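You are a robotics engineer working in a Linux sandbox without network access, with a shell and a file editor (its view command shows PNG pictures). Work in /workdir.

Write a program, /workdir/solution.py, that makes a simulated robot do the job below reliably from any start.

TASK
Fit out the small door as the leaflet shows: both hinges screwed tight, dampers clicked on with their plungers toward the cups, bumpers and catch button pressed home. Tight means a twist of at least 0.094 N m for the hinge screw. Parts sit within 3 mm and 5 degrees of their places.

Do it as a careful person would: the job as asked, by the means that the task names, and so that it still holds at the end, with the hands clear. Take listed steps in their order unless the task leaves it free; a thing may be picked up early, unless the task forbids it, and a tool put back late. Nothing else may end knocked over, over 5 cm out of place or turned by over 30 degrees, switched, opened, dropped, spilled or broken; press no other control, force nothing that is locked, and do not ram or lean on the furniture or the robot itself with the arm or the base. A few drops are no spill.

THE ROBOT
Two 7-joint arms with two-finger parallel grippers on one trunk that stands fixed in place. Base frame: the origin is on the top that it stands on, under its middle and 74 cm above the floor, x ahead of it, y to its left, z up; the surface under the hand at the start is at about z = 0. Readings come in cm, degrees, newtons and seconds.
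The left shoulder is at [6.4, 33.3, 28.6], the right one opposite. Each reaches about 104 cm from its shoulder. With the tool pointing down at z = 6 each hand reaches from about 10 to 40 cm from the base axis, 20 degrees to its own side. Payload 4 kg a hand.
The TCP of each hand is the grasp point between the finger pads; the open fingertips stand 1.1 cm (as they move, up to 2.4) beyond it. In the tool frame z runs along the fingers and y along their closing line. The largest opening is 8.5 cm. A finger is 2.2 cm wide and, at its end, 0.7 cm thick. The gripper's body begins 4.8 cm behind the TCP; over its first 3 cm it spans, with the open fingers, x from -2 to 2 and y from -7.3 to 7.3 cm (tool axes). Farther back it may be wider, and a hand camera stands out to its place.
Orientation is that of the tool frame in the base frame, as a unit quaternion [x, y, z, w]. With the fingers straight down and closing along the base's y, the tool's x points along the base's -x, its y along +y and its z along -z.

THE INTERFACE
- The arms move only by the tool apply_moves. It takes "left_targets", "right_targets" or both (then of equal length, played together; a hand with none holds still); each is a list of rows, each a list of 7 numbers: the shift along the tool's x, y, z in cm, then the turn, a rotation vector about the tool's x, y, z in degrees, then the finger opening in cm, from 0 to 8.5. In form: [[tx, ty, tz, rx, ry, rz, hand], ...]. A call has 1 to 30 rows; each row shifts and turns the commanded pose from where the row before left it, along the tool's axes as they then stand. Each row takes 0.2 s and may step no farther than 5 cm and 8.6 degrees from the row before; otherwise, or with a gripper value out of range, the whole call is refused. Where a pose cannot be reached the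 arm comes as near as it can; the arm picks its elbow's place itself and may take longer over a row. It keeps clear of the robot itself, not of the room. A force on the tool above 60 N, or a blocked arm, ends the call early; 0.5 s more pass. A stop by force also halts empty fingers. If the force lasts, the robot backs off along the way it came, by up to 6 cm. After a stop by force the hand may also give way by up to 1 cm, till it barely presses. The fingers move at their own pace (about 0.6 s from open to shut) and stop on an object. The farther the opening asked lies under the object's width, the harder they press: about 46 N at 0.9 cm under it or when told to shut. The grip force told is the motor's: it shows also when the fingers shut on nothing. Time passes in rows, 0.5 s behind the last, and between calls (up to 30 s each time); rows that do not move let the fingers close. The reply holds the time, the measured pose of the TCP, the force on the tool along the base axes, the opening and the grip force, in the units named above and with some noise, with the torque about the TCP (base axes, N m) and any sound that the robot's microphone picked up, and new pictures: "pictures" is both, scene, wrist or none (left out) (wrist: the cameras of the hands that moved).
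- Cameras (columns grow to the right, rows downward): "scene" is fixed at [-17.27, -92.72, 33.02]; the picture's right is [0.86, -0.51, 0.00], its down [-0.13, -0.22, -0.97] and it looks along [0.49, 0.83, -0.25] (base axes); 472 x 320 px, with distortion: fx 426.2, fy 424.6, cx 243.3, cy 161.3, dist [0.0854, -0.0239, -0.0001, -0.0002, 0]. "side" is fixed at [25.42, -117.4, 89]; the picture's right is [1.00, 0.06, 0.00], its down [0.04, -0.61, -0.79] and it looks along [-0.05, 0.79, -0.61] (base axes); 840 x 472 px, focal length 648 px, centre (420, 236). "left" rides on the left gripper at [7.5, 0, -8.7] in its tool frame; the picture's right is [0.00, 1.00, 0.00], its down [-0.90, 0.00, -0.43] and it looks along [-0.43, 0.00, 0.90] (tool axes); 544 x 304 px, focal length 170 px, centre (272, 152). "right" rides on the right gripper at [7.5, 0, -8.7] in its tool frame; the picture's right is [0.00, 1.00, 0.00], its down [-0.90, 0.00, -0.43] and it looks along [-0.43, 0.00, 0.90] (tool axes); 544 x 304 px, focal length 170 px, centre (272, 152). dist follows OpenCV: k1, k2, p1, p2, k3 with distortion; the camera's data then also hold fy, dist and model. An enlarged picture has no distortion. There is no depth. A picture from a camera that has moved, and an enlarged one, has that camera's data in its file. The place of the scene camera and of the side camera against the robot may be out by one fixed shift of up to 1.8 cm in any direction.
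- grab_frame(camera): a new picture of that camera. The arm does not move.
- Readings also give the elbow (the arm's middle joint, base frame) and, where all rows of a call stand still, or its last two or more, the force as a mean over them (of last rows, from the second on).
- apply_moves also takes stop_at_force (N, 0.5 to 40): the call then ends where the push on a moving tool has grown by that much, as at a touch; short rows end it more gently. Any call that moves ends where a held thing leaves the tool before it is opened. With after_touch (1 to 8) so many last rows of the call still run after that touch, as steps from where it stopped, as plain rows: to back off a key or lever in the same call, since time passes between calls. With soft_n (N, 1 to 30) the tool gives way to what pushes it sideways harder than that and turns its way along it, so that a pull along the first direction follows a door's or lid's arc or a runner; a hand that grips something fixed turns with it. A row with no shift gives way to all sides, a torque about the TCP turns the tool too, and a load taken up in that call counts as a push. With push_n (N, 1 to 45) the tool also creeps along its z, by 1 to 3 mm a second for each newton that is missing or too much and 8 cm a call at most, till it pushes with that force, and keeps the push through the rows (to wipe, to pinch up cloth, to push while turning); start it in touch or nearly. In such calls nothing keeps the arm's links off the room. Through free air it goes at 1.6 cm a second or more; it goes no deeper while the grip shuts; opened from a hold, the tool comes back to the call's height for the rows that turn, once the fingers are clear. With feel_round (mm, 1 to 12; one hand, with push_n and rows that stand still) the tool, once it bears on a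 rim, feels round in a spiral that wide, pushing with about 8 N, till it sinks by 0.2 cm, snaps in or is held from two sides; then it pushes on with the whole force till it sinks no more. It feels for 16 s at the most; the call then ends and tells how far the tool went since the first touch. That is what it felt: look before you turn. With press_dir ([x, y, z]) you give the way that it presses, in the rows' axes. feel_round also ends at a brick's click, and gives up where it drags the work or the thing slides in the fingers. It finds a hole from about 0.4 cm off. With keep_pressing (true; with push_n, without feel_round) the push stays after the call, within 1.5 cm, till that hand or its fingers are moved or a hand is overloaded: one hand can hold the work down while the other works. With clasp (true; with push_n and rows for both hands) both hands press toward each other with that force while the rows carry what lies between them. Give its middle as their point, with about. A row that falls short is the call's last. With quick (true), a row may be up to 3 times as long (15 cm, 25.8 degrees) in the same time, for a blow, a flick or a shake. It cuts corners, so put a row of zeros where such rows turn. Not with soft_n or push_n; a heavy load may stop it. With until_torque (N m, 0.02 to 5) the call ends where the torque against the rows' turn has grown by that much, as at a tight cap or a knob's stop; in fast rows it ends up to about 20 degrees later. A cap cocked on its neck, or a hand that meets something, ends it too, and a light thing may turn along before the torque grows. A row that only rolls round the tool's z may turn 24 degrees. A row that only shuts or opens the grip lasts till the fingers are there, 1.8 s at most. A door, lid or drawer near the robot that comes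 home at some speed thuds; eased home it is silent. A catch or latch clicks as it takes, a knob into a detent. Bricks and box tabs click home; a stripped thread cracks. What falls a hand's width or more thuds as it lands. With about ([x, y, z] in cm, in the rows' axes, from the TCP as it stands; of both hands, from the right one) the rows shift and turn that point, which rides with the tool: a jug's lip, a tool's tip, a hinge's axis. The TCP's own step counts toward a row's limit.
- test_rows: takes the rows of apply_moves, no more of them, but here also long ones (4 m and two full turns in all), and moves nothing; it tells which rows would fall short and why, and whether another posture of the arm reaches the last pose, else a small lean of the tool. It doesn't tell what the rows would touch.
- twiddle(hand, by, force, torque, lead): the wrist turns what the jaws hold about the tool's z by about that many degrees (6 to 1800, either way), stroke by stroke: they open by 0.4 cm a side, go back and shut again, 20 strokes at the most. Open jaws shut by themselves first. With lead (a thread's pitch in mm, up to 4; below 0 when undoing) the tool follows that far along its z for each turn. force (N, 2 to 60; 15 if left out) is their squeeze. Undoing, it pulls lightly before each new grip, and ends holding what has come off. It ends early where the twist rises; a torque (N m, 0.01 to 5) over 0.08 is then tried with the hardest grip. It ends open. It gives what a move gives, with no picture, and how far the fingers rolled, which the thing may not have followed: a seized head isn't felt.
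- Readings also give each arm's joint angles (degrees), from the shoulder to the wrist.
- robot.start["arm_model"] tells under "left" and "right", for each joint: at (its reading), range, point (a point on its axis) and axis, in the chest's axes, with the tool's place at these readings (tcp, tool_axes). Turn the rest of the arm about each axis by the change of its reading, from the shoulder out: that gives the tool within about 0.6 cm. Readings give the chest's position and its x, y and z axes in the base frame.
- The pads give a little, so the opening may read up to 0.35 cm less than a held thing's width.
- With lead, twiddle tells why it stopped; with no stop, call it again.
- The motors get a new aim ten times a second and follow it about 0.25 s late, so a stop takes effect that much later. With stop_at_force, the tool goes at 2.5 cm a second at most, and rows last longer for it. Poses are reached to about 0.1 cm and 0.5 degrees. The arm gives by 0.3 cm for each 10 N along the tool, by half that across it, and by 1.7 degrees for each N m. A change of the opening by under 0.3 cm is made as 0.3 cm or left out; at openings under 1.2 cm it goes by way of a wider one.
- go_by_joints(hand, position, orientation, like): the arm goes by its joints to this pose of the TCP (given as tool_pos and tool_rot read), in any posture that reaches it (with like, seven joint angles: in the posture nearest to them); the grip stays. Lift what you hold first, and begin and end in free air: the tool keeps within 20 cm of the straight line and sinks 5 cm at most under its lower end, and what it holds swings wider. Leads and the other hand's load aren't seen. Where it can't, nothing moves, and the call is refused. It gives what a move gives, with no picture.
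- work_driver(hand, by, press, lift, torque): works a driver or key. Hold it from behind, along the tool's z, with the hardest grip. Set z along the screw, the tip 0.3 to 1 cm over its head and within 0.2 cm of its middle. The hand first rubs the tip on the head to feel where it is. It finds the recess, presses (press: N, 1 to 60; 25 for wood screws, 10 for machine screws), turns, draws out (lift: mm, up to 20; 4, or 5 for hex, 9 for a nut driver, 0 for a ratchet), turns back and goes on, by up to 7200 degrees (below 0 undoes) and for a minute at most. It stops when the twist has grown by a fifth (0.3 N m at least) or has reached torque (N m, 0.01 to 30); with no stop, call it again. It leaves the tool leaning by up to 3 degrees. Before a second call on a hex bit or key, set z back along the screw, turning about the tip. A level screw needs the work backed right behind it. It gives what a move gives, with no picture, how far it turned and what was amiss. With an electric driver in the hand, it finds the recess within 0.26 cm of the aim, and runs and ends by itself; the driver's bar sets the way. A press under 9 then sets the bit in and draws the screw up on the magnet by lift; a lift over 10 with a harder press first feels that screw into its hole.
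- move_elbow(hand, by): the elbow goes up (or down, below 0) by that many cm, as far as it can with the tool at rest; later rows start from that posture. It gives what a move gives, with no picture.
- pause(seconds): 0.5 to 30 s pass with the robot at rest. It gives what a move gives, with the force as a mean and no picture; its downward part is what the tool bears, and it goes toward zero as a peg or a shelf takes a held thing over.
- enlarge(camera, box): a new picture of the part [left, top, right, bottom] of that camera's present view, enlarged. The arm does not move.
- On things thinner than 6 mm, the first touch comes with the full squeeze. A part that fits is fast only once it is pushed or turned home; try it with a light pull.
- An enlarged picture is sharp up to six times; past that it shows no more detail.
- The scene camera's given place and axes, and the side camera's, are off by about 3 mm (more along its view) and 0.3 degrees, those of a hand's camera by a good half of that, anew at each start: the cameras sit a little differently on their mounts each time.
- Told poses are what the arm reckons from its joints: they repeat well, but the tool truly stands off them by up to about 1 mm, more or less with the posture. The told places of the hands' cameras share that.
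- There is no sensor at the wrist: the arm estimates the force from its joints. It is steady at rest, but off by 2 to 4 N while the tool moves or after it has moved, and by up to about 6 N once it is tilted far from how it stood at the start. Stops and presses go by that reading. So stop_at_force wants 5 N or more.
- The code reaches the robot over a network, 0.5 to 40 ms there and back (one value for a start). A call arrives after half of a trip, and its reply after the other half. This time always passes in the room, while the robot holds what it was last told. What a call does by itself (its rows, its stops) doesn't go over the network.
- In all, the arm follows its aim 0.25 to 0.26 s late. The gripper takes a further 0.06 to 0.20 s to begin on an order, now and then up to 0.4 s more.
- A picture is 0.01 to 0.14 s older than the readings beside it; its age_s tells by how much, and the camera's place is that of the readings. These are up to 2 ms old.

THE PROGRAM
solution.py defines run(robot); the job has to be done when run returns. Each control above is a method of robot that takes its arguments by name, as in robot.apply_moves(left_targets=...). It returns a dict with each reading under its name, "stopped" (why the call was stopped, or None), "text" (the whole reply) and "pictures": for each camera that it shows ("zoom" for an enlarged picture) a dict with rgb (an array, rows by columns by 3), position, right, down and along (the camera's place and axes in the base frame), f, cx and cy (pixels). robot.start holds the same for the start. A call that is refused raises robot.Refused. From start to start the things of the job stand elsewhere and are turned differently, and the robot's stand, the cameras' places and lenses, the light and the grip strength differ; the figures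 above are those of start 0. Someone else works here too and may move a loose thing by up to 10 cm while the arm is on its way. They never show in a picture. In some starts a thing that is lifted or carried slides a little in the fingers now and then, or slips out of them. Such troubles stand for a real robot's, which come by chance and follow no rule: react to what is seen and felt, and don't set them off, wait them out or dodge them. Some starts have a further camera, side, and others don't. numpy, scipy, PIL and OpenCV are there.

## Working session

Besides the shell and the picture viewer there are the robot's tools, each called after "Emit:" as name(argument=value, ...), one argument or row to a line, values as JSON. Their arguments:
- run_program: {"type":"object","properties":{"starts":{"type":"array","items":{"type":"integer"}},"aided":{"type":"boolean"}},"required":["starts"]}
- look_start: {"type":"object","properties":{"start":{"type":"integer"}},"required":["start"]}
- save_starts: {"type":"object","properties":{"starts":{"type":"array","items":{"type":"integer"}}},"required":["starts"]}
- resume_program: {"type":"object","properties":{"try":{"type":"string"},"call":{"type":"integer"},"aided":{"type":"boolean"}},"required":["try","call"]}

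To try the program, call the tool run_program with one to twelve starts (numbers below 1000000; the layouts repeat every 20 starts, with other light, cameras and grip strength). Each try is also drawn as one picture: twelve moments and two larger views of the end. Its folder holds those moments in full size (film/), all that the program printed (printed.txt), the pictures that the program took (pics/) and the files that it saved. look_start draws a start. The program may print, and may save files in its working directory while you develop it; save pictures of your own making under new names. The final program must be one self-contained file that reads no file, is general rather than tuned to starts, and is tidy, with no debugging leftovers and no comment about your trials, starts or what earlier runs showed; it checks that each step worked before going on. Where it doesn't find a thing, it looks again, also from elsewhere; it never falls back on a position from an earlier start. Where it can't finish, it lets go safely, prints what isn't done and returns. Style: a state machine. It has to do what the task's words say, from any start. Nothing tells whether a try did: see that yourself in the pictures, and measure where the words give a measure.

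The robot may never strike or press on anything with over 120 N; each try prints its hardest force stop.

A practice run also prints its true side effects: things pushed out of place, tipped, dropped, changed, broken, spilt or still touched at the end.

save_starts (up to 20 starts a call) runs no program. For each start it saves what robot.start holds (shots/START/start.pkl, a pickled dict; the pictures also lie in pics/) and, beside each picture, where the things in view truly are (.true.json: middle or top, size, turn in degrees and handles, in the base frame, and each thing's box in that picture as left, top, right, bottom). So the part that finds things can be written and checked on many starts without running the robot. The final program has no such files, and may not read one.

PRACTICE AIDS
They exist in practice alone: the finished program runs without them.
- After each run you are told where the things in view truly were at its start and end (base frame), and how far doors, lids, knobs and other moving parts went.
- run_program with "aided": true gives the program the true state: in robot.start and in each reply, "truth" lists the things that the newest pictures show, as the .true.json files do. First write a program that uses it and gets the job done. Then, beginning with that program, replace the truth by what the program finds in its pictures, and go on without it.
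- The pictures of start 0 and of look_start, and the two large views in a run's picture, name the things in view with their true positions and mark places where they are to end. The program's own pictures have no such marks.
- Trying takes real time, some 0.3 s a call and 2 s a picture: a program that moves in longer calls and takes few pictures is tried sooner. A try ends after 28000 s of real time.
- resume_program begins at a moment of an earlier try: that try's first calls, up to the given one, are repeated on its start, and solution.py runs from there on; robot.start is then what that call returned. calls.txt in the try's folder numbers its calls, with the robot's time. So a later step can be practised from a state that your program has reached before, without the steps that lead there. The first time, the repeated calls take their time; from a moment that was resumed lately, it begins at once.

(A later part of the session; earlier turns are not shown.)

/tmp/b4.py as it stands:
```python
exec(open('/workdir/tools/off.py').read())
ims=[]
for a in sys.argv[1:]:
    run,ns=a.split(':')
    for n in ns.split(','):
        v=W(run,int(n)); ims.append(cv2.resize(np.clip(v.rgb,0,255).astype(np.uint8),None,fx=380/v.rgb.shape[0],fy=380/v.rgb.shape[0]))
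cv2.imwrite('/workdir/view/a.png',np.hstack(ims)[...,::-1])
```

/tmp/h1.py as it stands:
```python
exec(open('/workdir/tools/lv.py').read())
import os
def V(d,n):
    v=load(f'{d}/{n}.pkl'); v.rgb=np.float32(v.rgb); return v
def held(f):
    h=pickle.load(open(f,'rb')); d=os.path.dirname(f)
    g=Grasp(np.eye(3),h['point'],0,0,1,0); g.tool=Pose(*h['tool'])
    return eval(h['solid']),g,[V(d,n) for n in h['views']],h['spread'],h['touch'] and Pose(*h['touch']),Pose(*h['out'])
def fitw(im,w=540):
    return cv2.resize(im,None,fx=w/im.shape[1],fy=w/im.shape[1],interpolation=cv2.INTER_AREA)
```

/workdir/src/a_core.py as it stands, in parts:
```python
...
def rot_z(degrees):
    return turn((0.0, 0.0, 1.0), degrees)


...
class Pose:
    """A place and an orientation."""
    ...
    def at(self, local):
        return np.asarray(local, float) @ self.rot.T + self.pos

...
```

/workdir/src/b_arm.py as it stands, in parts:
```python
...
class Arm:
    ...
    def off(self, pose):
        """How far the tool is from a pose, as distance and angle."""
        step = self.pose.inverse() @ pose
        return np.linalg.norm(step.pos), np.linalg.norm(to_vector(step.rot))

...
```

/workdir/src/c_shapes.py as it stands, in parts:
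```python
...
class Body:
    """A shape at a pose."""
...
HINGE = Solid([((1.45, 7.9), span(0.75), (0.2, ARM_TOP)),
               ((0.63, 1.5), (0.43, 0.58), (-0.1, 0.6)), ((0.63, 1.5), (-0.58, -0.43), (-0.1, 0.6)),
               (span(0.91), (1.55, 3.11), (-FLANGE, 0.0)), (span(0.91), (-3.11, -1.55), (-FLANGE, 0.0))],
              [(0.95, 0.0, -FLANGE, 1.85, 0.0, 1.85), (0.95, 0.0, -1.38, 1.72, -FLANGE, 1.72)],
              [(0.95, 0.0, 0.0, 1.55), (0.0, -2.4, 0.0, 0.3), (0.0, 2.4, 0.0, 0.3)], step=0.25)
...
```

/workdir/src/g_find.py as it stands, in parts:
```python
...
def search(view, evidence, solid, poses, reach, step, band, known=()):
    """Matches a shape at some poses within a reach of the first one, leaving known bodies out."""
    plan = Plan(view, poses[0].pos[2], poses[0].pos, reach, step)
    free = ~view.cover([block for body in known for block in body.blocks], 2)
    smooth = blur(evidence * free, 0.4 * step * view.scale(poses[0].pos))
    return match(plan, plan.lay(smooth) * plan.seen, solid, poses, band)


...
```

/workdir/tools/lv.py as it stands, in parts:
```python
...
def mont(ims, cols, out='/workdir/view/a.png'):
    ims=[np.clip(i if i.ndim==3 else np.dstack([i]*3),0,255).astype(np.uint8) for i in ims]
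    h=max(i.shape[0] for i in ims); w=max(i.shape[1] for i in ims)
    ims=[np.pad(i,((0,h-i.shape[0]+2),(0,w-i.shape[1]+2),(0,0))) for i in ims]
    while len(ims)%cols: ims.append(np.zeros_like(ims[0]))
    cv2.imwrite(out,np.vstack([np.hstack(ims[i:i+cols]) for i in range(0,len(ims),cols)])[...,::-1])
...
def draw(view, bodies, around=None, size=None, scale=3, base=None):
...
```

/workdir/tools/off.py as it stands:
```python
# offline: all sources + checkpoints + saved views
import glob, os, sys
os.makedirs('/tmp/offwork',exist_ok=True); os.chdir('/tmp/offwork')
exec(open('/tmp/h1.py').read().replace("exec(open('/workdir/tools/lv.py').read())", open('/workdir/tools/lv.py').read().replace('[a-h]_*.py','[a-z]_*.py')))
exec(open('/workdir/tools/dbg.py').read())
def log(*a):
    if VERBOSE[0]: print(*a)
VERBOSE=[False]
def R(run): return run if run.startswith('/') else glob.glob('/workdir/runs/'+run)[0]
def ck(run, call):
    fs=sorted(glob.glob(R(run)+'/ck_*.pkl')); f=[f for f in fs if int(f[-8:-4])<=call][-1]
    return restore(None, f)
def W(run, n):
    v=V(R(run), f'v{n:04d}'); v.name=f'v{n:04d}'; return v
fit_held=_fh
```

```bash
cd /workdir; for r in 80 94 91; do echo == $r; grep -h -B2 "= tug" runs/037_start$r/log.txt | grep feel | cut -c1-150 | sed 's/feel \(left\|right\) \[[^]]*\]//' ; done; grep -n "STATE DRIVE" -A9 runs/037_start94/log.txt | cut -c1-170 | head -16; W=170 tools/lg 037_start91 316 360; W=170 tools/lg 037_start91 450 500 | head -20
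```

```text
== 80
[326 403s]     -> None | (3,-10,7;-2) (0,-10,4;-1) (-3,-7,5;-1) (3,-3,1;1) (3,-3,15;3)
[330 406s]     -> 0.25 | (2,-3,-2;1) (2,-3,-11;0) (2,-2,-18;-2) (2,-2,1;2)
[452 537s]     -> None | (2,2,-3;-0) (2,1,-0;-0) (3,-5,2;0) (-2,0,-1;1) (-2,-1,13;2)
[457 540s]     -> 0.24 | (-2,-1,-3;2) (-1,-1,-11;0) (-1,-1,-18;-2) (3,3,-24;-2) (7,0,-4;-1)
[609 716s]     -> None | (-1,3,0;0) (-1,3,6;-0) (1,-6,4;-1) (-1,0,-6;-2) (-1,0,7;0)
[613 719s]     -> None | (-1,0,-6;0) (-1,0,-15;-2) (-2,1,1;-1) (-4,1,0;-2)
[762 896s]     -> None | (2,2,0;-1) (1,3,-7;-1) (2,-5,-4;-1) (-4,-1,1;-0) (-4,-1,16;4)
[766 899s]     -> 0.23 | (-4,-1,-3;2) (-3,-1,-13;0) (-3,-1,-23;-2) (-1,-1,2;2)
== 94
[397 515s]     -> -0.02 | (-2,-3,-5;2) (1,-1,2;1) (2,1,6;3) (2,1,18;7) (2,1,-1;3)
[401 518s]     -> None | (2,-0,-11;-0) (6,2,1;2) (3,-2,2;1) (3,-0,2;1)
[521 666s]     -> 0.03 | (-7,0,6;-1) (-1,2,1;-7) (-1,2,9;2) (-1,2,23;4) (-1,2,-2;-1)
[524 669s]     -> 0.42 | (0,2,-9;-4) (0,2,-17;-8) (0,3,2;-1)
[786 954s]     -> None | (1,5,-1;0) (-1,5,0;1) (-1,5,5;-0) (-3,-0,2;1) (-4,1,16;4)
[790 957s]     -> 0.24 | (-4,1,-4;2) (-4,1,-14;0) (-4,1,-24;-3) (-4,1,2;3)
[905 1089s]     -> None | (1,-1,2;-2) (2,-3,2;-2) (2,-2,5;0) (2,1,4;1) (2,1,16;4)
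[909 1092s]     -> 0.23 | (3,1,-4;4) (3,1,-14;2) (1,-0,-23;-2) (2,-0,1;3)
[1078 1261s]     -> 0.01 | (6,-1,9;0) (-7,-1,9;0) (-3,-2,9;0) (-2,-1,21;6) (-4,-2,8;0)
[1082 1264s]     -> None | (1,-1,-1;1) (-1,-2,1;0) (-1,0,1;-0) (-1,-1,3;0)
== 91
[348 495s]     -> -0.02 | (-2,-0,-1;1) (-1,-2,5;-0) (7,-6,6;2) (9,-5,18;7) (9,-6,-1;2)
[352 498s]     -> None | (-1,-4,-2;1) (-1,-0,-3;1) (-1,12,-2;1) (-0,12,-3;1)
195:[928 1115s] STATE DRIVE screw 1 cpu 85
196-[934 1119s]  = find_bit (v0934 [-0.06 -0.08 19.78]) -> [ 0.08  0.12 19.78]
197-[939 1122s]  = fit_seated_hinge (v0939 [ 22.64 -10.78   2.15]y-89.9t0.0 ) -> ([ 22.67 -10.86   2.15]y-86.0t0.0 0.32)
198-[939 1122s]  = fit_standing (. [ 20.28 -11.03   3.35]y-86.0t0.0 v0939) -> ([ 20.17 -11.25   3.35]y-85.9t0.0 0.05)
199-[957 1134s]    feel right [ 20.28 -11.01  23.4 ] -> None | (-1,-0,9;-3) (0,-3,1;-4) (-2,-4,4;-4) (-2,-3,7;-4) (-1,-3,6;-3)
200-[958 1136s] TROUBLE the screw is neither seen nor felt in its hole
201-[958 1136s] STATE RETURN_DRIVER screw 1 cpu 86
202-[972 1148s]    feel right [ 40.   -26.78  25.88] -> None | (3,2,5;-5) (-6,3,6;-5) (-2,-1,6;-5) (-1,-0,8;-5) (-0,-0,6;-4)
203-[979 1155s]    feel right [ 40.   -26.78  20.38] -> 0.01 | (1,3,8;-1) (9,1,5;-2) (3,3,14;-1) (4,1,23;3) (1,1,-1;-1)
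204-[981 1161s] STATE SEEK screw 1 cpu 86
--
232:[1102 1288s] STATE DRIVE screw 1 cpu 92
233-[1108 1293s]  = find_bit (v1108 [ 0.03 -0.   19.8 ]) -> [ 0.21  0.26 19.8 ]
234-[1113 1295s]  = fit_seated_hinge (v1113 [ 22.63 -10.81   2.15]y-85.7t0.0 ) -> ([ 22.73 -11.05   2.15]y-89.7t0.0 0.31)
235-[1113 1295s]  = fit_standing (. [ 20.33 -11.07   3.35]y-89.7t0.0 v1113) -> ([ 20.33 -11.09   3.35]y-89.8t0.0 0.20)
236-[1121 1302s]    feel right [ 20.34 -11.06  24.02] -> None | (-3,-1,4;-2) (1,-2,7;-2) (-6,-1,5;-3) (-7,2,5;-2) (-6,4,8;-3)
[316 471s] lifted gap 0.88
[316 471s] STATE FIT screw 1
[323 476s] = fit_seated_hinge (v0323 [20.53 7.91 2.15]y-172.9t0.0 ) -> ([20.52 7.92 2.15]y-171.6t0.0 0.37)
[333 483s] feel left [22.04 10.51 5.52] -> -0.04 | (3,2,-1;0) (-0,4,2;2) (3,-0,2;1) (4,-1,16;7) (5,-1,-2;1)
[338 487s] = held (v0338) shift [-0.06 -0. -0.04] turn [ 0.29 0.43 -0.02] score 0.48
[348 495s] feel left [20.14 10.19 5.48] -> -0.02 | (-2,-0,-1;1) (-1,-2,5;-0) (7,-6,6;2) (9,-5,18;7) (9,-6,-1;2)
[352 498s] feel left [20.14 10.19 5.88] -> None | (-1,-4,-2;1) (-1,-0,-3;1) (-1,12,-2;1) (-0,12,-3;1)
[353 499s] = tug (left) -> False
[357 502s] = fit_standing (. [20.17 10.29 3.35]y-171.6t0.0 v0357) -> ([20.18 9.79 3.35]y-171.6t0.0 0.14)
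[357 502s] STATE PICK screw 2
[357 502s] > pick (right screw80@[ 17.84 -40.22 0.48]y-98.1t80.0 Mw0.9c0.5) lean [40. -6. 0.] yaw -98 spare [1.09]
[450 631s] STATE FIT screw 2
[456 637s] = fit_seated_hinge (v0456 [20.52 7.92 2.15]y-171.6t0.0 ) -> ([20.01 7.64 2.15]y-177.7t0.0 0.38)
[460 639s] = fit_seated_hinge (v0460 [20.52 7.92 2.15]y-171.6t0.0 ) -> ([19.99 7.64 2.15]y-177.5t0.0 0.33)
[465 643s] = fit_door (v0465 [29.71 0.48 1.9 ]y-82.6t0.0 ) -> [29.35 0.51 1.9 ]y-81.6t0.0
[469 647s] = fit_seated_hinge (v0469 [20.03 7.78 2.15]y-170.7t0.0 ) -> ([20.06 7.62 2.15]y-178.5t0.0 0.38)
[469 647s] TROUBLE the place of screw 2 is not to be seen
[469 647s] STATE FIT screw 2
[475 650s] = fit_seated_hinge (v0475 [20.03 7.78 2.15]y-170.7t0.0 ) -> ([20.07 7.66 2.15]y-179.1t0.0 0.40)
[479 652s] = fit_seated_hinge (v0479 [20.03 7.78 2.15]y-170.7t0.0 ) -> ([20.03 7.61 2.15]y-177.5t0.0 0.34)
[484 656s] = fit_door (v0484 [29.35 0.51 1.9 ]y-81.6t0.0 ) -> [29.35 0.47 1.9 ]y-81.6t0.0
[488 660s] = fit_seated_hinge (v0488 [20.03 7.74 2.15]y-170.6t0.0 ) -> ([20.06 7.6 2.15]y-178.5t0.0 0.38)
[488 660s] TROUBLE the place of screw 2 is not to be seen
[488 660s] STATE SET_DOWN screw 2
[496 667s] feel left [33.31 1.06 5.53] -> 0.27 | (3,-2,1;1) (-7,7,0;1) (-2,4,6;4) (-1,-5,22;7) (-1,-5,-2;2)
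[498 670s] STATE SEEK screw 2
```

```bash
cd /workdir; W=170 tools/lg 037_start94 255 275 | head; W=170 tools/lg 037_start94 609 632;  W=170 tools/lg 037_start94 397 407;  python3 /tmp/b4.py 037_start91:323,357,456 037_start94:406
```

```text
[259 365s] = held (v0254 v0259) shift [-0.04 -0.05 -0. ] turn [-0.59 0.7 0.06] score 0.41
[609 770s] STATE FIT screw 3
[616 773s] = fit_seated_hinge (v0616 [ 39.77 -10.29 2.15]y-88.2t0.0 ) -> ([ 39.59 -10.33 2.15]y-83.6t0.0 0.32)
[621 776s] = fit_seated_hinge (v0621 [ 39.77 -10.29 2.15]y-88.2t0.0 ) -> ([ 39.57 -10.31 2.15]y-83.8t0.0 0.27)
[626 780s] = fit_door (v0626 [31.08 -2.34 1.9 ]y1.0t0.0 ) -> [30.98 -2.45 1.9 ]y1.4t0.0
[631 784s] = fit_seated_hinge (v0631 [ 39.72 -10.34 2.15]y-87.8t0.0 ) -> ([ 39.58 -10.32 2.15]y-83.0t0.0 0.30)
[631 784s] TROUBLE the hinge has moved in its cup
[631 784s] STATE SET_DOWN hinge 2
[397 515s] feel left [ 20.49 -10.59 5.71] -> -0.02 | (-2,-3,-5;2) (1,-1,2;1) (2,1,6;3) (2,1,18;7) (2,1,-1;3)
[401 518s] feel left [ 20.49 -10.59 6.11] -> None | (2,-0,-11;-0) (6,2,1;2) (3,-2,2;1) (3,-0,2;1)
[402 519s] = tug (left) -> False
[406 522s] = fit_standing (. [ 20.32 -10.46 3.35]y-88.4t0.0 v0406) -> ([ 20.32 -10.47 3.35]y-88.5t0.0 0.35)
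[406 522s] STATE PICK screw 2
[406 522s] > pick (right screw80@[ 16.21 -43.42 0.48]y-1.6t80.0 Mw0.9c0.5) lean [ 1. 30. -0.] yaw 178 spare [1.47]
```

View /workdir/view/a.png

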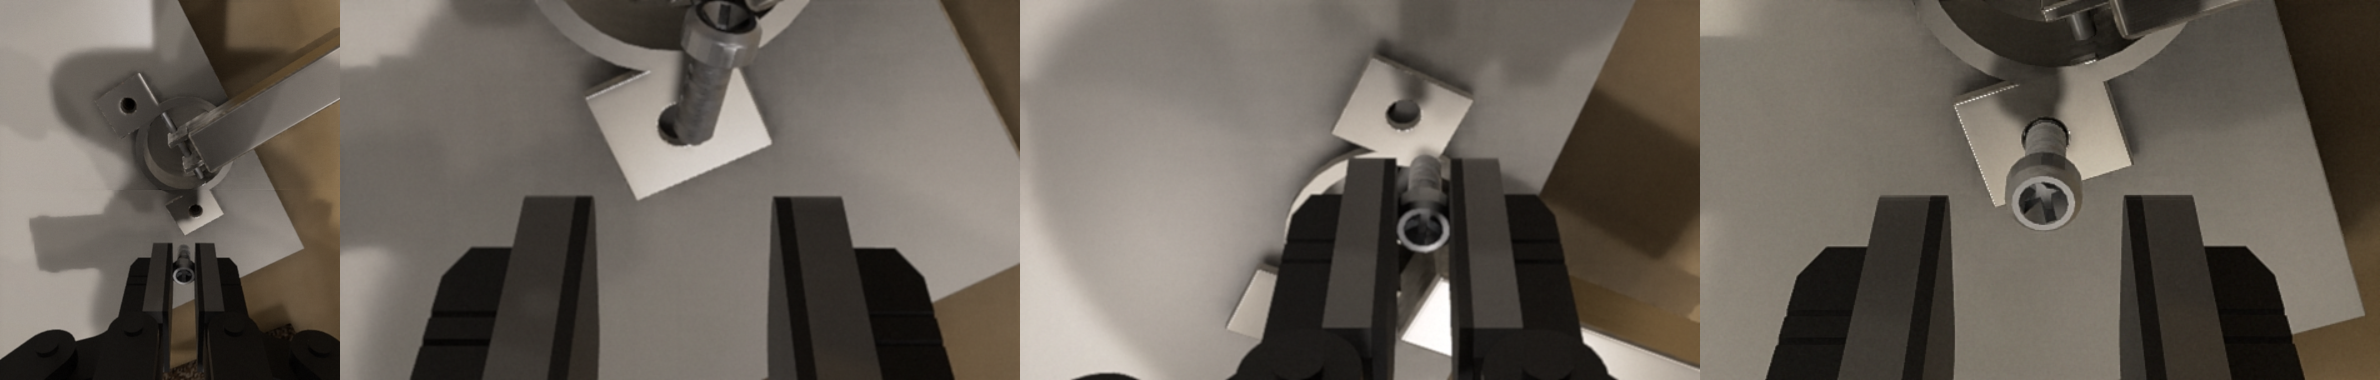

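```bash
cd /workdir; cat > /tmp/g5.py <<'E'
exec(open('/workdir/tools/off.py').read())
import re
ims=[]
for a in sys.argv[1:]:
    run,ns=a.split(':')
    for n in ns.split(','):
        l=[l for l in open(R(run)+'/log.txt') if f'fit_seated_hinge (v{int(n):04d}' in l][0]
        x,y,z,yaw=map(float,re.search(r'-> \(\[\s*(\S+)\s+(\S+)\s+(\S+)\s*\]y(\S+?)t',l).groups())
        v=W(run,int(n)); p=Pose((x,y,z),rot_z(yaw)); ims.append(draw(v,[Body(HINGE,p)],p.at((1.0,0,0)),4.2,620))
mont(ims,3)
E
python3 /tmp/g5.py 037_start94:616,631,939,1113,370,495 2>&1 | tail -3; grep -n "fit_seated_hinge" runs/037_start94/log.txt | cut -c1-140
```

```text
    l=[l for l in open(R(run)+'/log.txt') if f'fit_seated_hinge (v{int(n):04d}' in l][0]
      ~~~~~~~~~~~~~~~~~~~~~~~~~~~~~~~~~~~~~~~~~~~~~~~~~~~~~~~~~~~~~~~~~~~~~~~~~~~~~~~^^^
IndexError: list index out of range
28:[235 343s]  = fit_seated_hinge (v0235 [ 22.67 -10.42   2.15]y-89.0t0.0 ()) -> ([ 22.65 -10.44   2.15]y-88.8t0.0 0.38)
38:[280 380s]  = fit_seated_hinge (v0280 [ 39.66 -10.18   2.15]y-89.0t0.0 ()) -> ([ 39.71 -10.18   2.15]y-88.2t0.0 0.41)
61:[372 497s]  = fit_seated_hinge (v0372 [ 22.64 -10.49   2.15]y-88.8t0.0 ) -> ([ 22.72 -10.39   2.15]y-88.4t0.0 0.32)
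90:[495 647s]  = fit_seated_hinge (v0495 [ 22.72 -10.39   2.15]y-88.4t0.0 ) -> ([ 22.73 -10.6    2.15]y-90.3t0.0 0.26)
119:[616 773s]  = fit_seated_hinge (v0616 [ 39.77 -10.29   2.15]y-88.2t0.0 ) -> ([ 39.59 -10.33   2.15]y-83.6t0.0 0.32)
120:[621 776s]  = fit_seated_hinge (v0621 [ 39.77 -10.29   2.15]y-88.2t0.0 ) -> ([ 39.57 -10.31   2.15]y-83.8t0.0 0.27)
122:[631 784s]  = fit_seated_hinge (v0631 [ 39.72 -10.34   2.15]y-87.8t0.0 ) -> ([ 39.58 -10.32   2.15]y-83.0t0.0 0.30)
141:[712 872s]  = fit_seated_hinge (v0712 [ 39.61 -10.31   2.15]y-88.6t0.0 ()) -> ([ 39.58 -10.37   2.15]y-88.7t0.0 0.35)
153:[762 937s]  = fit_seated_hinge (v0762 [ 39.58 -10.37   2.15]y-88.7t0.0 ) -> ([ 39.68 -10.36   2.15]y-88.8t0.0 0.26)
182:[880 1070s]  = fit_seated_hinge (v0880 [ 39.68 -10.36   2.15]y-88.8t0.0 ) -> ([ 39.64 -10.42   2.15]y-90.7t0.0 0.33)
197:[939 1122s]  = fit_seated_hinge (v0939 [ 22.64 -10.78   2.15]y-89.9t0.0 ) -> ([ 22.67 -10.86   2.15]y-86.0t0.0 0.32)
219:[1053 1242s]  = fit_seated_hinge (v1053 [ 22.67 -10.86   2.15]y-86.0t0.0 ) -> ([ 22.63 -10.81   2.15]y-85.7t0.0 0.28)
234:[1113 1295s]  = fit_seated_hinge (v1113 [ 22.63 -10.81   2.15]y-85.7t0.0 ) -> ([ 22.73 -11.05   2.15]y-89.7t0.0 0.31)
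242:[1136 1336s]  = fit_seated_hinge (v1136 [ 22.73 -11.05   2.15]y-89.7t0.0 ) -> ([ 22.67 -11.01   2.15]y-89.9t0.0 0.27)
250:[1159 1374s]  = fit_seated_hinge (v1159 [ 39.66 -10.65   2.15]y-90.7t0.0 ) -> ([ 39.65 -10.68   2.15]y-87.4t0.0 0.34)
258:[1181 1413s]  = fit_seated_hinge (v1181 [ 39.65 -10.68   2.15]y-87.4t0.0 ) -> ([ 39.64 -10.7    2.15]y-87.8t0.0 0.44)
274:[1242 1501s]  = fit_seated_hinge (v1242 [ 22.69 -11.06   2.15]y-89.9t0.0 ) -> ([ 22.78 -10.87   2.15]y-89.6t0.0 0.38)
290:[1285 1547s]  = fit_seated_hinge (v1285 [ 39.73 -10.52   2.15]y-87.8t0.0 ) -> ([ 39.78 -10.56   2.15]y-88.3t0.0 0.36)
```

```bash
cd /workdir; python3 /tmp/g5.py 037_start94:616,939,1113,495,880,1159 2>&1 | tail -3
```

```text
(no output)
```

View /workdir/view/a.png

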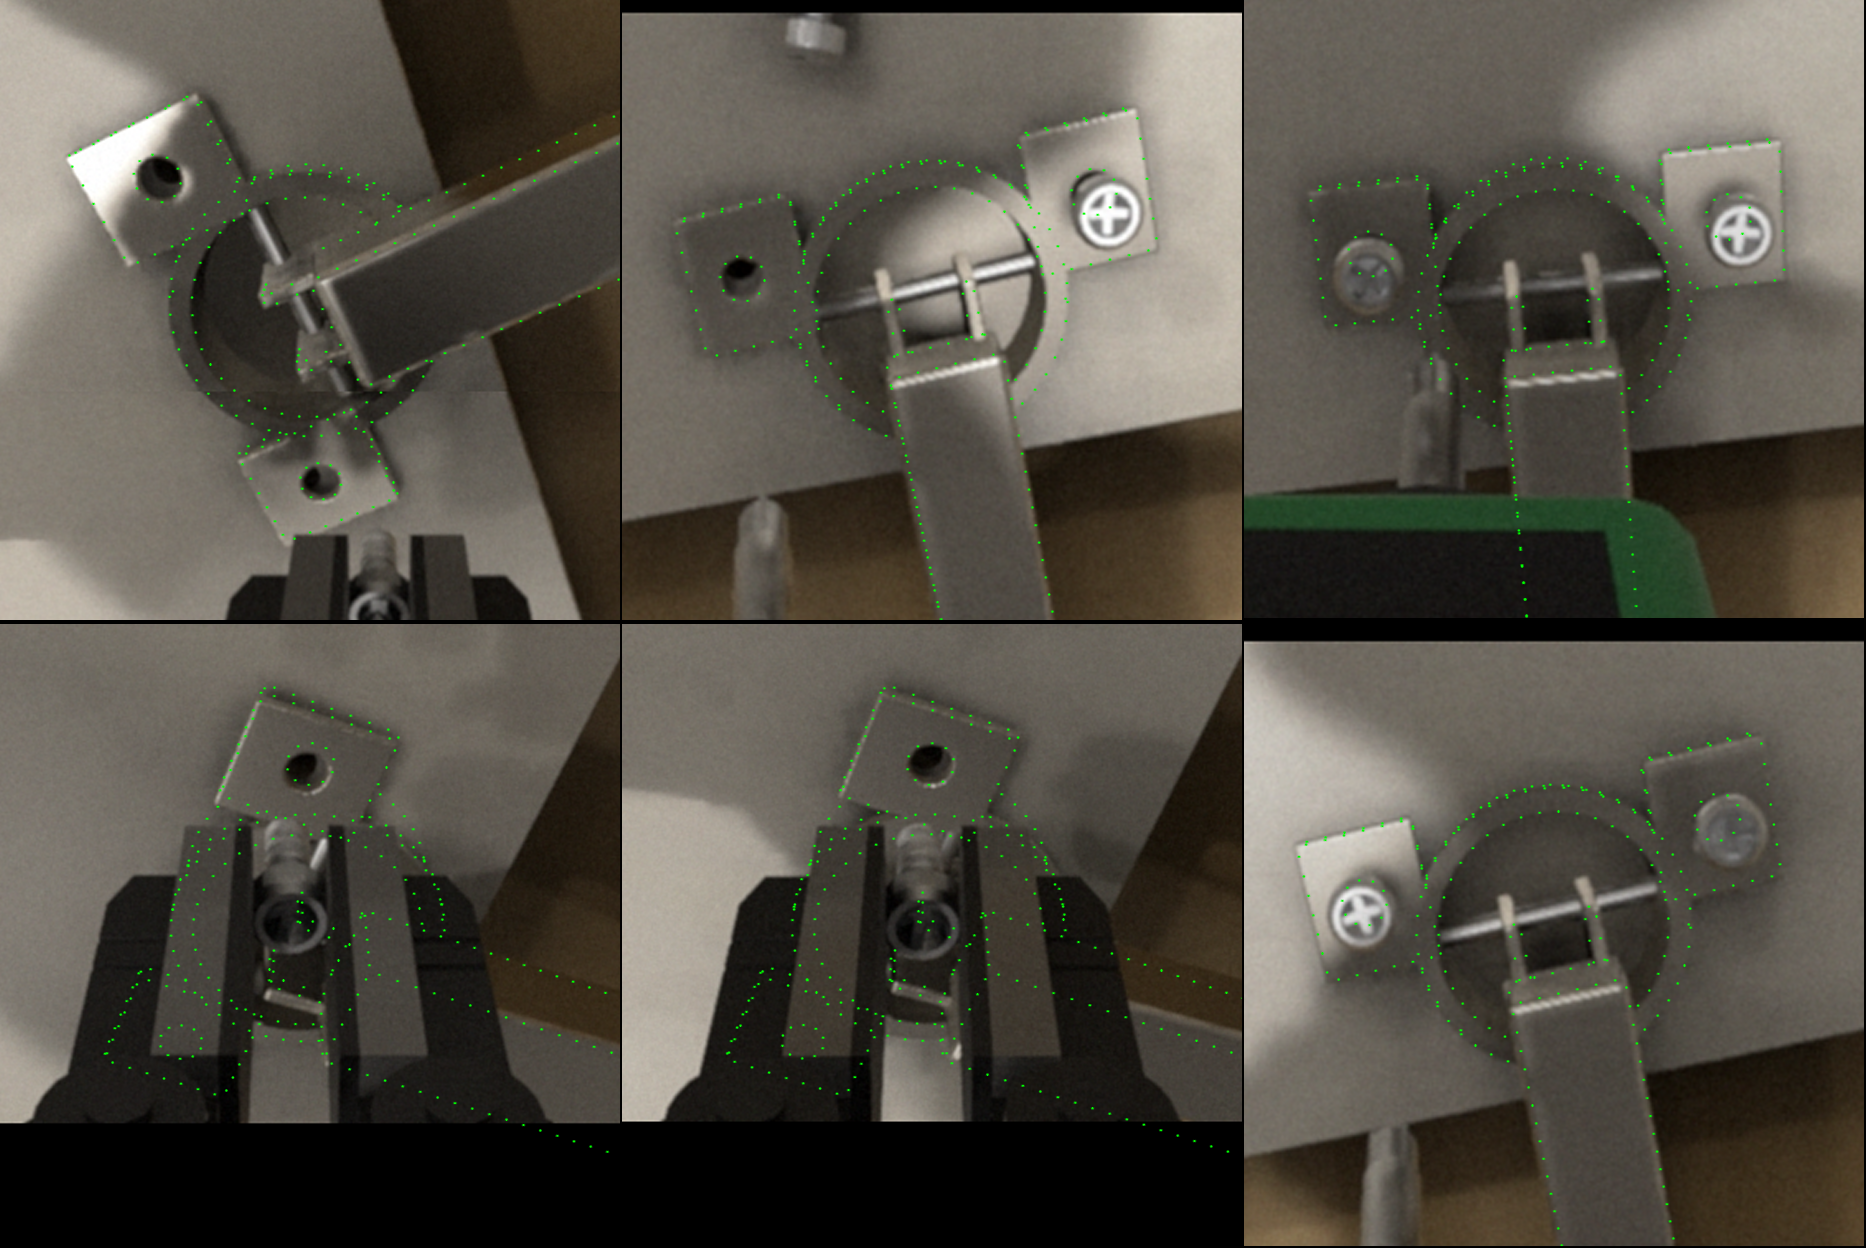

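```bash
cd /workdir; W=165 tools/lg 037_start91 498 700 | grep -v "feel\|grip\|STATE\|lifted" | head -24; echo; W=165 tools/lg 037_start86 235 310 | head -22
```

```text
[509 686s] = identify_small ((v0502 v0509) [33.31 1.06 1.9 ] .) -> screw180@[33.19 1.05 2.17]y-180.0t0.0
[509 686s] > pick (left screw180@[33.19 1.05 2.17]y-180.0t0.0 Pw0.5c0.0) lean [-10. -28. 0.] yaw 160 spare [2.]
[514 698s] = refit (screw180@[33.19 1.05 2.17]y-180.0t0.0 v0514 .) -> 0.47
[543 727s] = identify_small ((v0538 v0543) [33.31 1.06 1.9 ] .) -> screw180@[33.24 1.05 2.17]y-179.9t0.0
[543 727s] > pick (left screw180@[33.24 1.05 2.17]y-179.9t0.0 Pw0.5c0.0) lean [-10. -28. 0.] yaw 160 spare [2.]
[548 737s] = refit (screw180@[33.24 1.05 2.17]y-179.9t0.0 v0548 .) -> 0.52
[577 765s] = identify_small ((v0572 v0577) [33.31 1.06 1.9 ] .) -> screw180@[33.31 1.1 2.17]y-180.0t0.0
[577 765s] > pick (left screw180@[33.31 1.1 2.17]y-180.0t0.0 Pw0.5c0.0) lean [-10. -28. 0.] yaw 160 spare [2.]
[582 776s] = refit (screw180@[33.31 1.1 2.17]y-180.0t0.0 v0582 .) -> 0.51
[610 803s] = identify_small ((v0606 v0610) [33.31 1.06 1.9 ] .) -> screw180@[33.26 1.07 2.17]y180.0t0.0
[610 803s] > pick (left screw180@[33.26 1.07 2.17]y180.0t0.0 Pw0.5c0.0) lean [-10. -28. 0.] yaw 160 spare [2.]
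[616 815s] = refit (screw180@[33.26 1.07 2.17]y180.0t0.0 v0616 .) -> 0.53
[649 860s] = identify_small ((v0643 v0649) [33.31 1.06 1.9 ] .) -> screw180@[33.46 0.94 2.17]y-179.9t0.0
[649 860s] > pick (left screw180@[33.46 0.94 2.17]y-179.9t0.0 Pw0.5c0.0) lean [-10. -28. 0.] yaw 160 spare [2.]
[652 866s] SHORT [34.96 4.16 12.52] -> [31.52 1.64 8.2 ] [-10.23 -28.2 0. ] 160.05707441736195 [ 174.2 -35.4 133. 114.1 8.1 38.6 -101. ] 18 left hand would fall shor
[654 869s] SHORT [34.96 4.16 12.52] -> [31.52 1.64 8.2 ] [-10.23 -28.2 0. ] 160.05707441736195 [ 174.2 -35.4 133. 114.1 8.1 38.6 -101. ] 18 left hand would fall shor
[654 869s] TROUBLE the left arm finds no way
[657 876s] > pick (left screw180@[33.46 0.94 2.17]y-179.9t0.0 Pw0.5c0.0) lean [-30. -5. 0.] yaw 100 spare [2.]
[663 891s] = refit (screw180@[33.46 0.94 2.17]y-179.9t0.0 v0663 .) -> 0.53
[692 920s] = identify_small ((v0687 v0692) [33.31 1.06 1.9 ] .) -> screw180@[33.24 1.09 2.17]y-179.9t0.0
[692 920s] > pick (left screw180@[33.24 1.09 2.17]y-179.9t0.0 Pw0.5c0.0) lean [-30. -5. 0.] yaw 100 spare [2.]
[697 930s] = refit (screw180@[33.24 1.09 2.17]y-179.9t0.0 v0697 .) -> 0.53

[239 345s] = refit (hinge@[39.99 25.56 2.45]y-168.9t3.0 v0239 .) -> 0.74
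[246 352s] feel left [36.37 24.87 5.05] -> None | (0,-0,3;-0) (2,-3,3;1) (3,-3,2;1) (4,-3,5;1)
[248 354s] grip left 1.6 [ 1. -0.6 0.6]
[249 356s] lifted gap 1.6
[249 356s] STATE FIT hinge 2
[251 357s] stopped apply_moves stopped in row 5 (left hand): the held thing left the tool; the commanded pose is now the measured one
[251 357s] HELD left [36.37 24.87 7.55] -> [ 31.73 -14.39 8.94] at [34.45 9.14 8.11] [23.7 40.17] stopped in row 5 (left hand): the held thing left the tool; the com
[251 357s] TROUBLE the hinge slipped out of the fingers
[251 357s] STATE SEEK hinge 2
[259 362s] = identify_large ((v0255 v0259) [34.45 9.14 0. ] .) -> None
[259 362s] STATE FIND hinge 2
[272 379s] = identify_large ((v0268 v0272) [34.64 17.93 0. ] .) -> hinge@[36.93 18.26 2.06]y-177.5t20.9
[272 379s] STATE PICK hinge 2
[272 379s] TROUBLE the hinge can't be grasped where it seems to be
[272 379s] STATE SEEK hinge 2
[280 390s] = identify_large ((v0276 v0280) [32.21 17.84 0. ] .) -> hinge@[36.94 18.27 2.05]y-177.4t21.4
[280 390s] STATE FIND hinge 2
[280 390s] STATE PICK hinge 2
[280 390s] TROUBLE the hinge can't be grasped where it seems to be
[280 390s] STATE SEEK hinge 2
[288 400s] = identify_large ((v0284 v0288) [32.23 17.84 0. ] .) -> hinge@[36.94 18.28 2.12]y-177.4t21.5
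[288 400s] STATE FIND hinge 2
```

```bash
cd /workdir; W=165 tools/lg 037_start91 514 540 | cut -c1-170; W=165 tools/lg 037_start91 411 450 | cut -c1-170; python3 /tmp/b4.py 037_start91:502,509,514 037_start86:268,272
```

```text
[514 698s] = refit (screw180@[33.19 1.05 2.17]y-180.0t0.0 v0514 .) -> 0.47
[520 704s] feel left [32.24 1.48 5.17] -> None | (-2,-2,3;1) (-2,-4,2;0) (-0,-5,3;-0) (-3,-2,3;-0)
[522 706s] grip left 0.88 [-2.5 -3.5 -0.2]
[523 707s] lifted gap 0.88
[523 707s] STATE SET_DOWN screw 2
[532 716s] feel left [32.3 1.44 5.21] -> 0.02 | (-3,-4,-1;1) (-2,6,-0;1) (-3,6,10;3) (-1,5,25;5) (-2,6,-2;0)
[534 719s] STATE SEEK screw 2
[413 588s] = refit (screw80@[33.57 0.98 2.38]y-67.1t80.0 v0413 .) -> 0.75
[422 596s] feel right [34.4 -0.8 4.32] -> -0.03 | (-6,-3,8;-1) (-2,-2,9;-2) (0,-1,14;0) (0,-1,27;4) (0,-2,6;-1)
[424 598s] grip right 0.38 [ 0.3 0.2 -0.8]
[425 600s] lifted gap 0.38
[425 600s] STATE PASS_OVER screw 2
[436 613s] = fit_offered (screw80@[33.73 0.89 2.38]y-68.4t80.0 [33.01 4.04 11.01]y-66.3t65.1 (v0433 v0436) .) -> ([33.04 4.25 11.1 ]y-67.2t64.7 0.28)
[444 620s] feel left [34.05 5.94 12.03] -> None | (-7,-7,-2;1) (1,-6,5;2) (-4,-5,-5;1) (-7,-3,-6;2) (-1,1,-1;1)
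[445 621s] grip left 0.88 [-2.4 -1. 0.9]
[450 631s] STATE FIT screw 2
```

View /workdir/view/a.png

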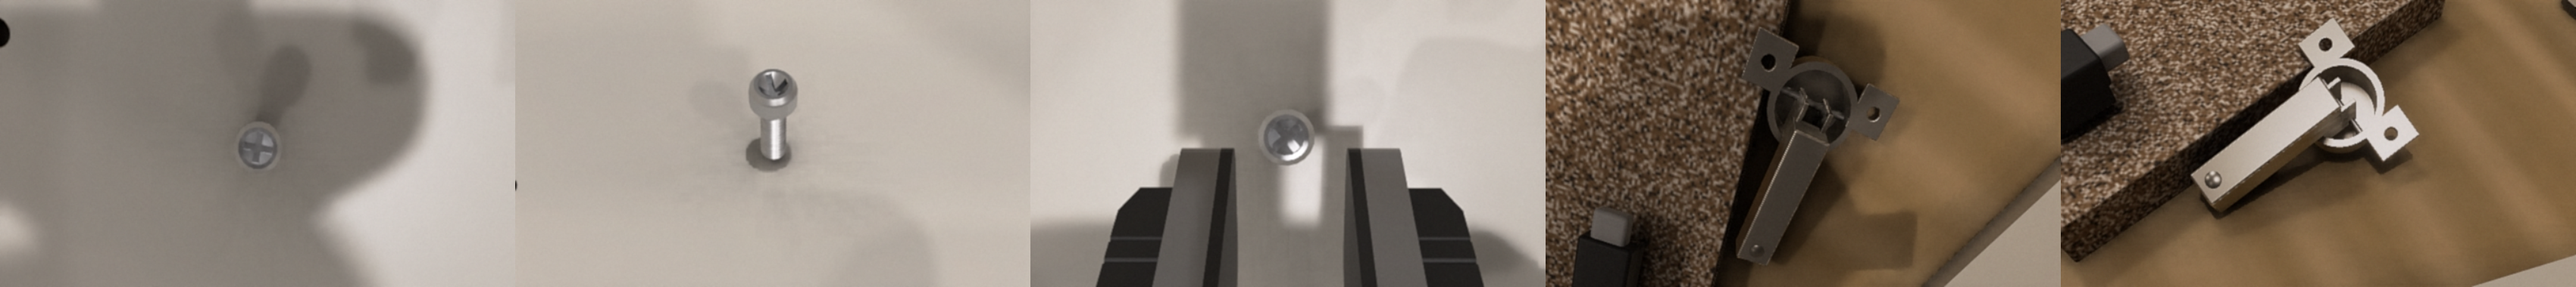

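```bash
cd /workdir; W=175 tools/lg 037_start80 910 1100 | grep -v "lifted\|way right\|way left" | head -64
```

```text
[912 1128s] feel left [27.08 13.6 6.15] -> None | (5,4,-1;1) (1,5,3;1) (7,2,6;1)
[914 1130s] grip left 2.2 [1.1 0.7 1.1]
[915 1131s] STATE FIT damper 1
[926 1142s] = fit_seated_hinge (v0926 [ 39.18 -15.83 2.15]y1.0t0.0 ) -> ([ 39.32 -15.85 2.15]y1.0t0.0 0.41)
[926 1142s] = held (v0919 v0926) shift [-0.18 0.04 0.19] turn [-0.26 0. -0.33] score 0.55
[937 1150s] feel left [ 44.32 -15.73 6.7 ] -> None | (-3,2,3;-0) (-2,-1,-8;-1) (-2,2,-4;-1) (-4,3,-5;-1) (-2,-1,-6;-0)
[938 1152s] push 15.0 [ 44.31 -15.74 6.61] [-3.7 3.8 14.6]
[939 1154s] heard: snap
[939 1154s] push 25.0 [ 44.27 -15.71 6.51] [-6.9 7.6 24.6]
[940 1156s] push 5.0 [ 44.27 -15.71 6.51] [-2.1 0.8 4.7]
[940 1156s] = press (left (15.00 25.00 35.00 45.00)) -> True
[942 1159s] STATE PICK damper 2
[942 1159s] > pick (right damper@[27.26 21.97 4.6 ]y0.3t0.7 Fw2.2c0.0) lean [-1. -0. 0.] yaw 0 spare [2.]
[951 1178s] = refit (damper@[27.26 21.97 4.6 ]y0.3t0.7 v0951 .) -> 0.78
[958 1186s] feel right [27.32 22.07 6.05] -> None | (2,-2,2;-1) (-2,1,2;-1) (-3,1,1;-1) (-1,1,1;0)
[960 1187s] grip right 2.2 [-0.4 0.2 -0.3]
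[961 1189s] STATE FIT damper 2
[973 1202s] = fit_seated_hinge (v0973 [39.26 1.23 2.15]y-0.0t0.0 ) -> ([39.12 1.25 2.15]y-0.1t0.0 0.37)
[973 1202s] = held (v0966 v0973) shift [-0.07 -0.02 0.13] turn [-0.12 -1.01 0.22] score 0.55
[984 1210s] feel right [44.07 1.21 6.6 ] -> None | (0,3,6;-2) (2,-1,-8;-1) (2,-1,5;1) (2,-3,18;3) (2,-3,31;4)
[985 1212s] push 15.0 [44.1 1.19 6.89] [-2.3 -1.5 14. ]
[986 1214s] push 25.0 [44.11 1.21 6.84] [-4.2 -4. 25. ]
[987 1216s] push 35.0 [44.25 1.26 6.14] [-7.2 -5.1 35.4]
[988 1218s] push 45.0 [44.28 1.26 6.13] [-9.4 -7.3 44. ]
[989 1220s] push 5.0 [44.22 1.24 6.14] [0.7 1.5 4.2]
[989 1220s] = press (right (15.00 25.00 35.00 45.00)) -> False
[989 1220s] TROUBLE the damper does not click on
[989 1220s] STATE FIT damper 2
[999 1224s] = fit_seated_hinge (v0999 [39.12 1.25 2.15]y-0.1t0.0 ) -> ([39.09 1.3 2.15]y-0.0t0.0 0.44)
[999 1224s] = held (v0993 v0999) shift [-0.34 -0.06 0.12] turn [ 0.25 -2.48 0.1 ] score 0.36
[1009 1232s] feel right [44.27 1.22 6.74] -> None | (2,1,-5;-0) (1,-4,-2;-0) (-1,-3,2;0) (-0,-5,-7;-2) (-0,-5,3;-2)
[1010 1234s] push 15.0 [44.3 1.21 6.18] [-3. -1.9 15.8]
[1011 1237s] push 25.0 [44.35 1.22 6.17] [-5.8 -5.7 25.5]
[1012 1239s] push 35.0 [44.4 1.2 6.04] [-9.8 -8. 36. ]
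[1013 1241s] push 45.0 [45.09 1.25 5.14] [-0.6 -5.2 40.7]
[1014 1243s] push 5.0 [44.44 1.25 5.83] [-0.5 -0.4 4.8]
[1014 1243s] = press (right (15.00 25.00 35.00 45.00)) -> False
[1014 1243s] TROUBLE the damper does not click on
[1014 1243s] STATE SET_DOWN damper 2
[1026 1252s] feel right [32.24 -0.33 5.61] -> None | (4,-2,-2;0) (-4,-1,-14;-1) (5,1,-9;-2) (2,2,-8;-1) (3,3,-5;-2)
[1028 1254s] STATE SEEK damper 2
[1039 1271s] = identify_large ((v1035 v1039) [31.95 -0.23 1.9 ] .) -> damper@[32.33 -0.42 3.84]y-177.1t0.2
[1039 1271s] STATE FIND damper 2
[1039 1271s] STATE PICK damper 2
[1039 1271s] > pick (right damper@[32.33 -0.42 3.84]y-177.1t0.2 Fw2.2c0.0) lean [-0. -0. 0.] yaw -177 spare [2.]
[1047 1287s] = refit (damper@[32.33 -0.42 3.84]y-177.1t0.2 v1047 .) -> 0.91
[1054 1295s] feel right [32.27 -0.33 5.29] -> None | (-4,-0,-4;-0) (-6,1,-1;-0) (7,-4,-2;-0) (7,-3,1;-1)
[1056 1296s] grip right 2.2 [-1. 1.3 -0.6]
[1057 1298s] STATE FIT damper 2
[1067 1302s] = fit_seated_hinge (v1067 [39.09 1.3 2.15]y-0.0t0.0 ) -> ([39.16 0.78 2.15]y-0.7t0.0 0.35)
[1067 1302s] = held (v1061 v1067) shift [-0.08 -0.02 0.11] turn [-0.23 -0.64 0.22] score 0.55
[1077 1310s] feel right [44.19 0.7 6.58] -> None | (1,4,11;-1) (1,2,3;1) (3,-10,7;-1) (2,-2,16;3) (2,-2,31;5)
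[1078 1312s] heard: snap
[1078 1312s] push 15.0 [44.16 0.69 6.39] [-4.7 -2.4 15.8]
[1079 1314s] push 5.0 [44.16 0.69 6.39] [-2.4 0. 6.1]
[1079 1314s] = press (right (15.00 25.00 35.00 45.00)) -> True
[1081 1318s] STATE PICK bumper 1
[1081 1318s] > pick (right bumper90@[ 28.45 -47.21 0.6 ]y172.6t90.0 Mw1.6c3.0) lean [ 0. -0. 0.] yaw -105 spare [0.67]
[1086 1327s] = refit (bumper90@[ 28.45 -47.21 0.6 ]y172.6t90.0 v1086 .) -> 1.23
[1095 1335s] feel right [ 27.79 -48.36 2.45] -> -0.08 | (5,1,-4;-1) (4,3,-4;-0) (6,-1,9;4) (6,-1,22;7) (6,-0,-1;1)
[1097 1336s] grip right 1.63 [-0.4 0.1 0.3]
[1098 1338s] STATE SET_DOWN bumper 1
[1098 1338s] TROUBLE there is no room to put the bumper down
[1098 1338s] STATE RETREAT bumper 1
```

```bash
cd /workdir; ls; wc -l src/*.py; ls runs | tail -12
```

```text
pics
runs
shots
solution.py
src
start0
tools
view
   149 src/a_core.py
   243 src/b_arm.py
   184 src/c_shapes.py
   169 src/d_eye.py
    96 src/e_door.py
   152 src/f_fit.py
   137 src/g_find.py
   145 src/h_pegs.py
   197 src/h_things.py
   286 src/i_room.py
   110 src/j_survey.py
    82 src/j_track.py
   187 src/k_handle.py
   202 src/l_fit.py
    76 src/l_screw.py
   173 src/m_job.py
  2588 total
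033_start3
033_start6
034_start60
034_start61
034_start66
034_start74
035_start60
036_start60
037_start80
037_start86
037_start91
037_start94
```

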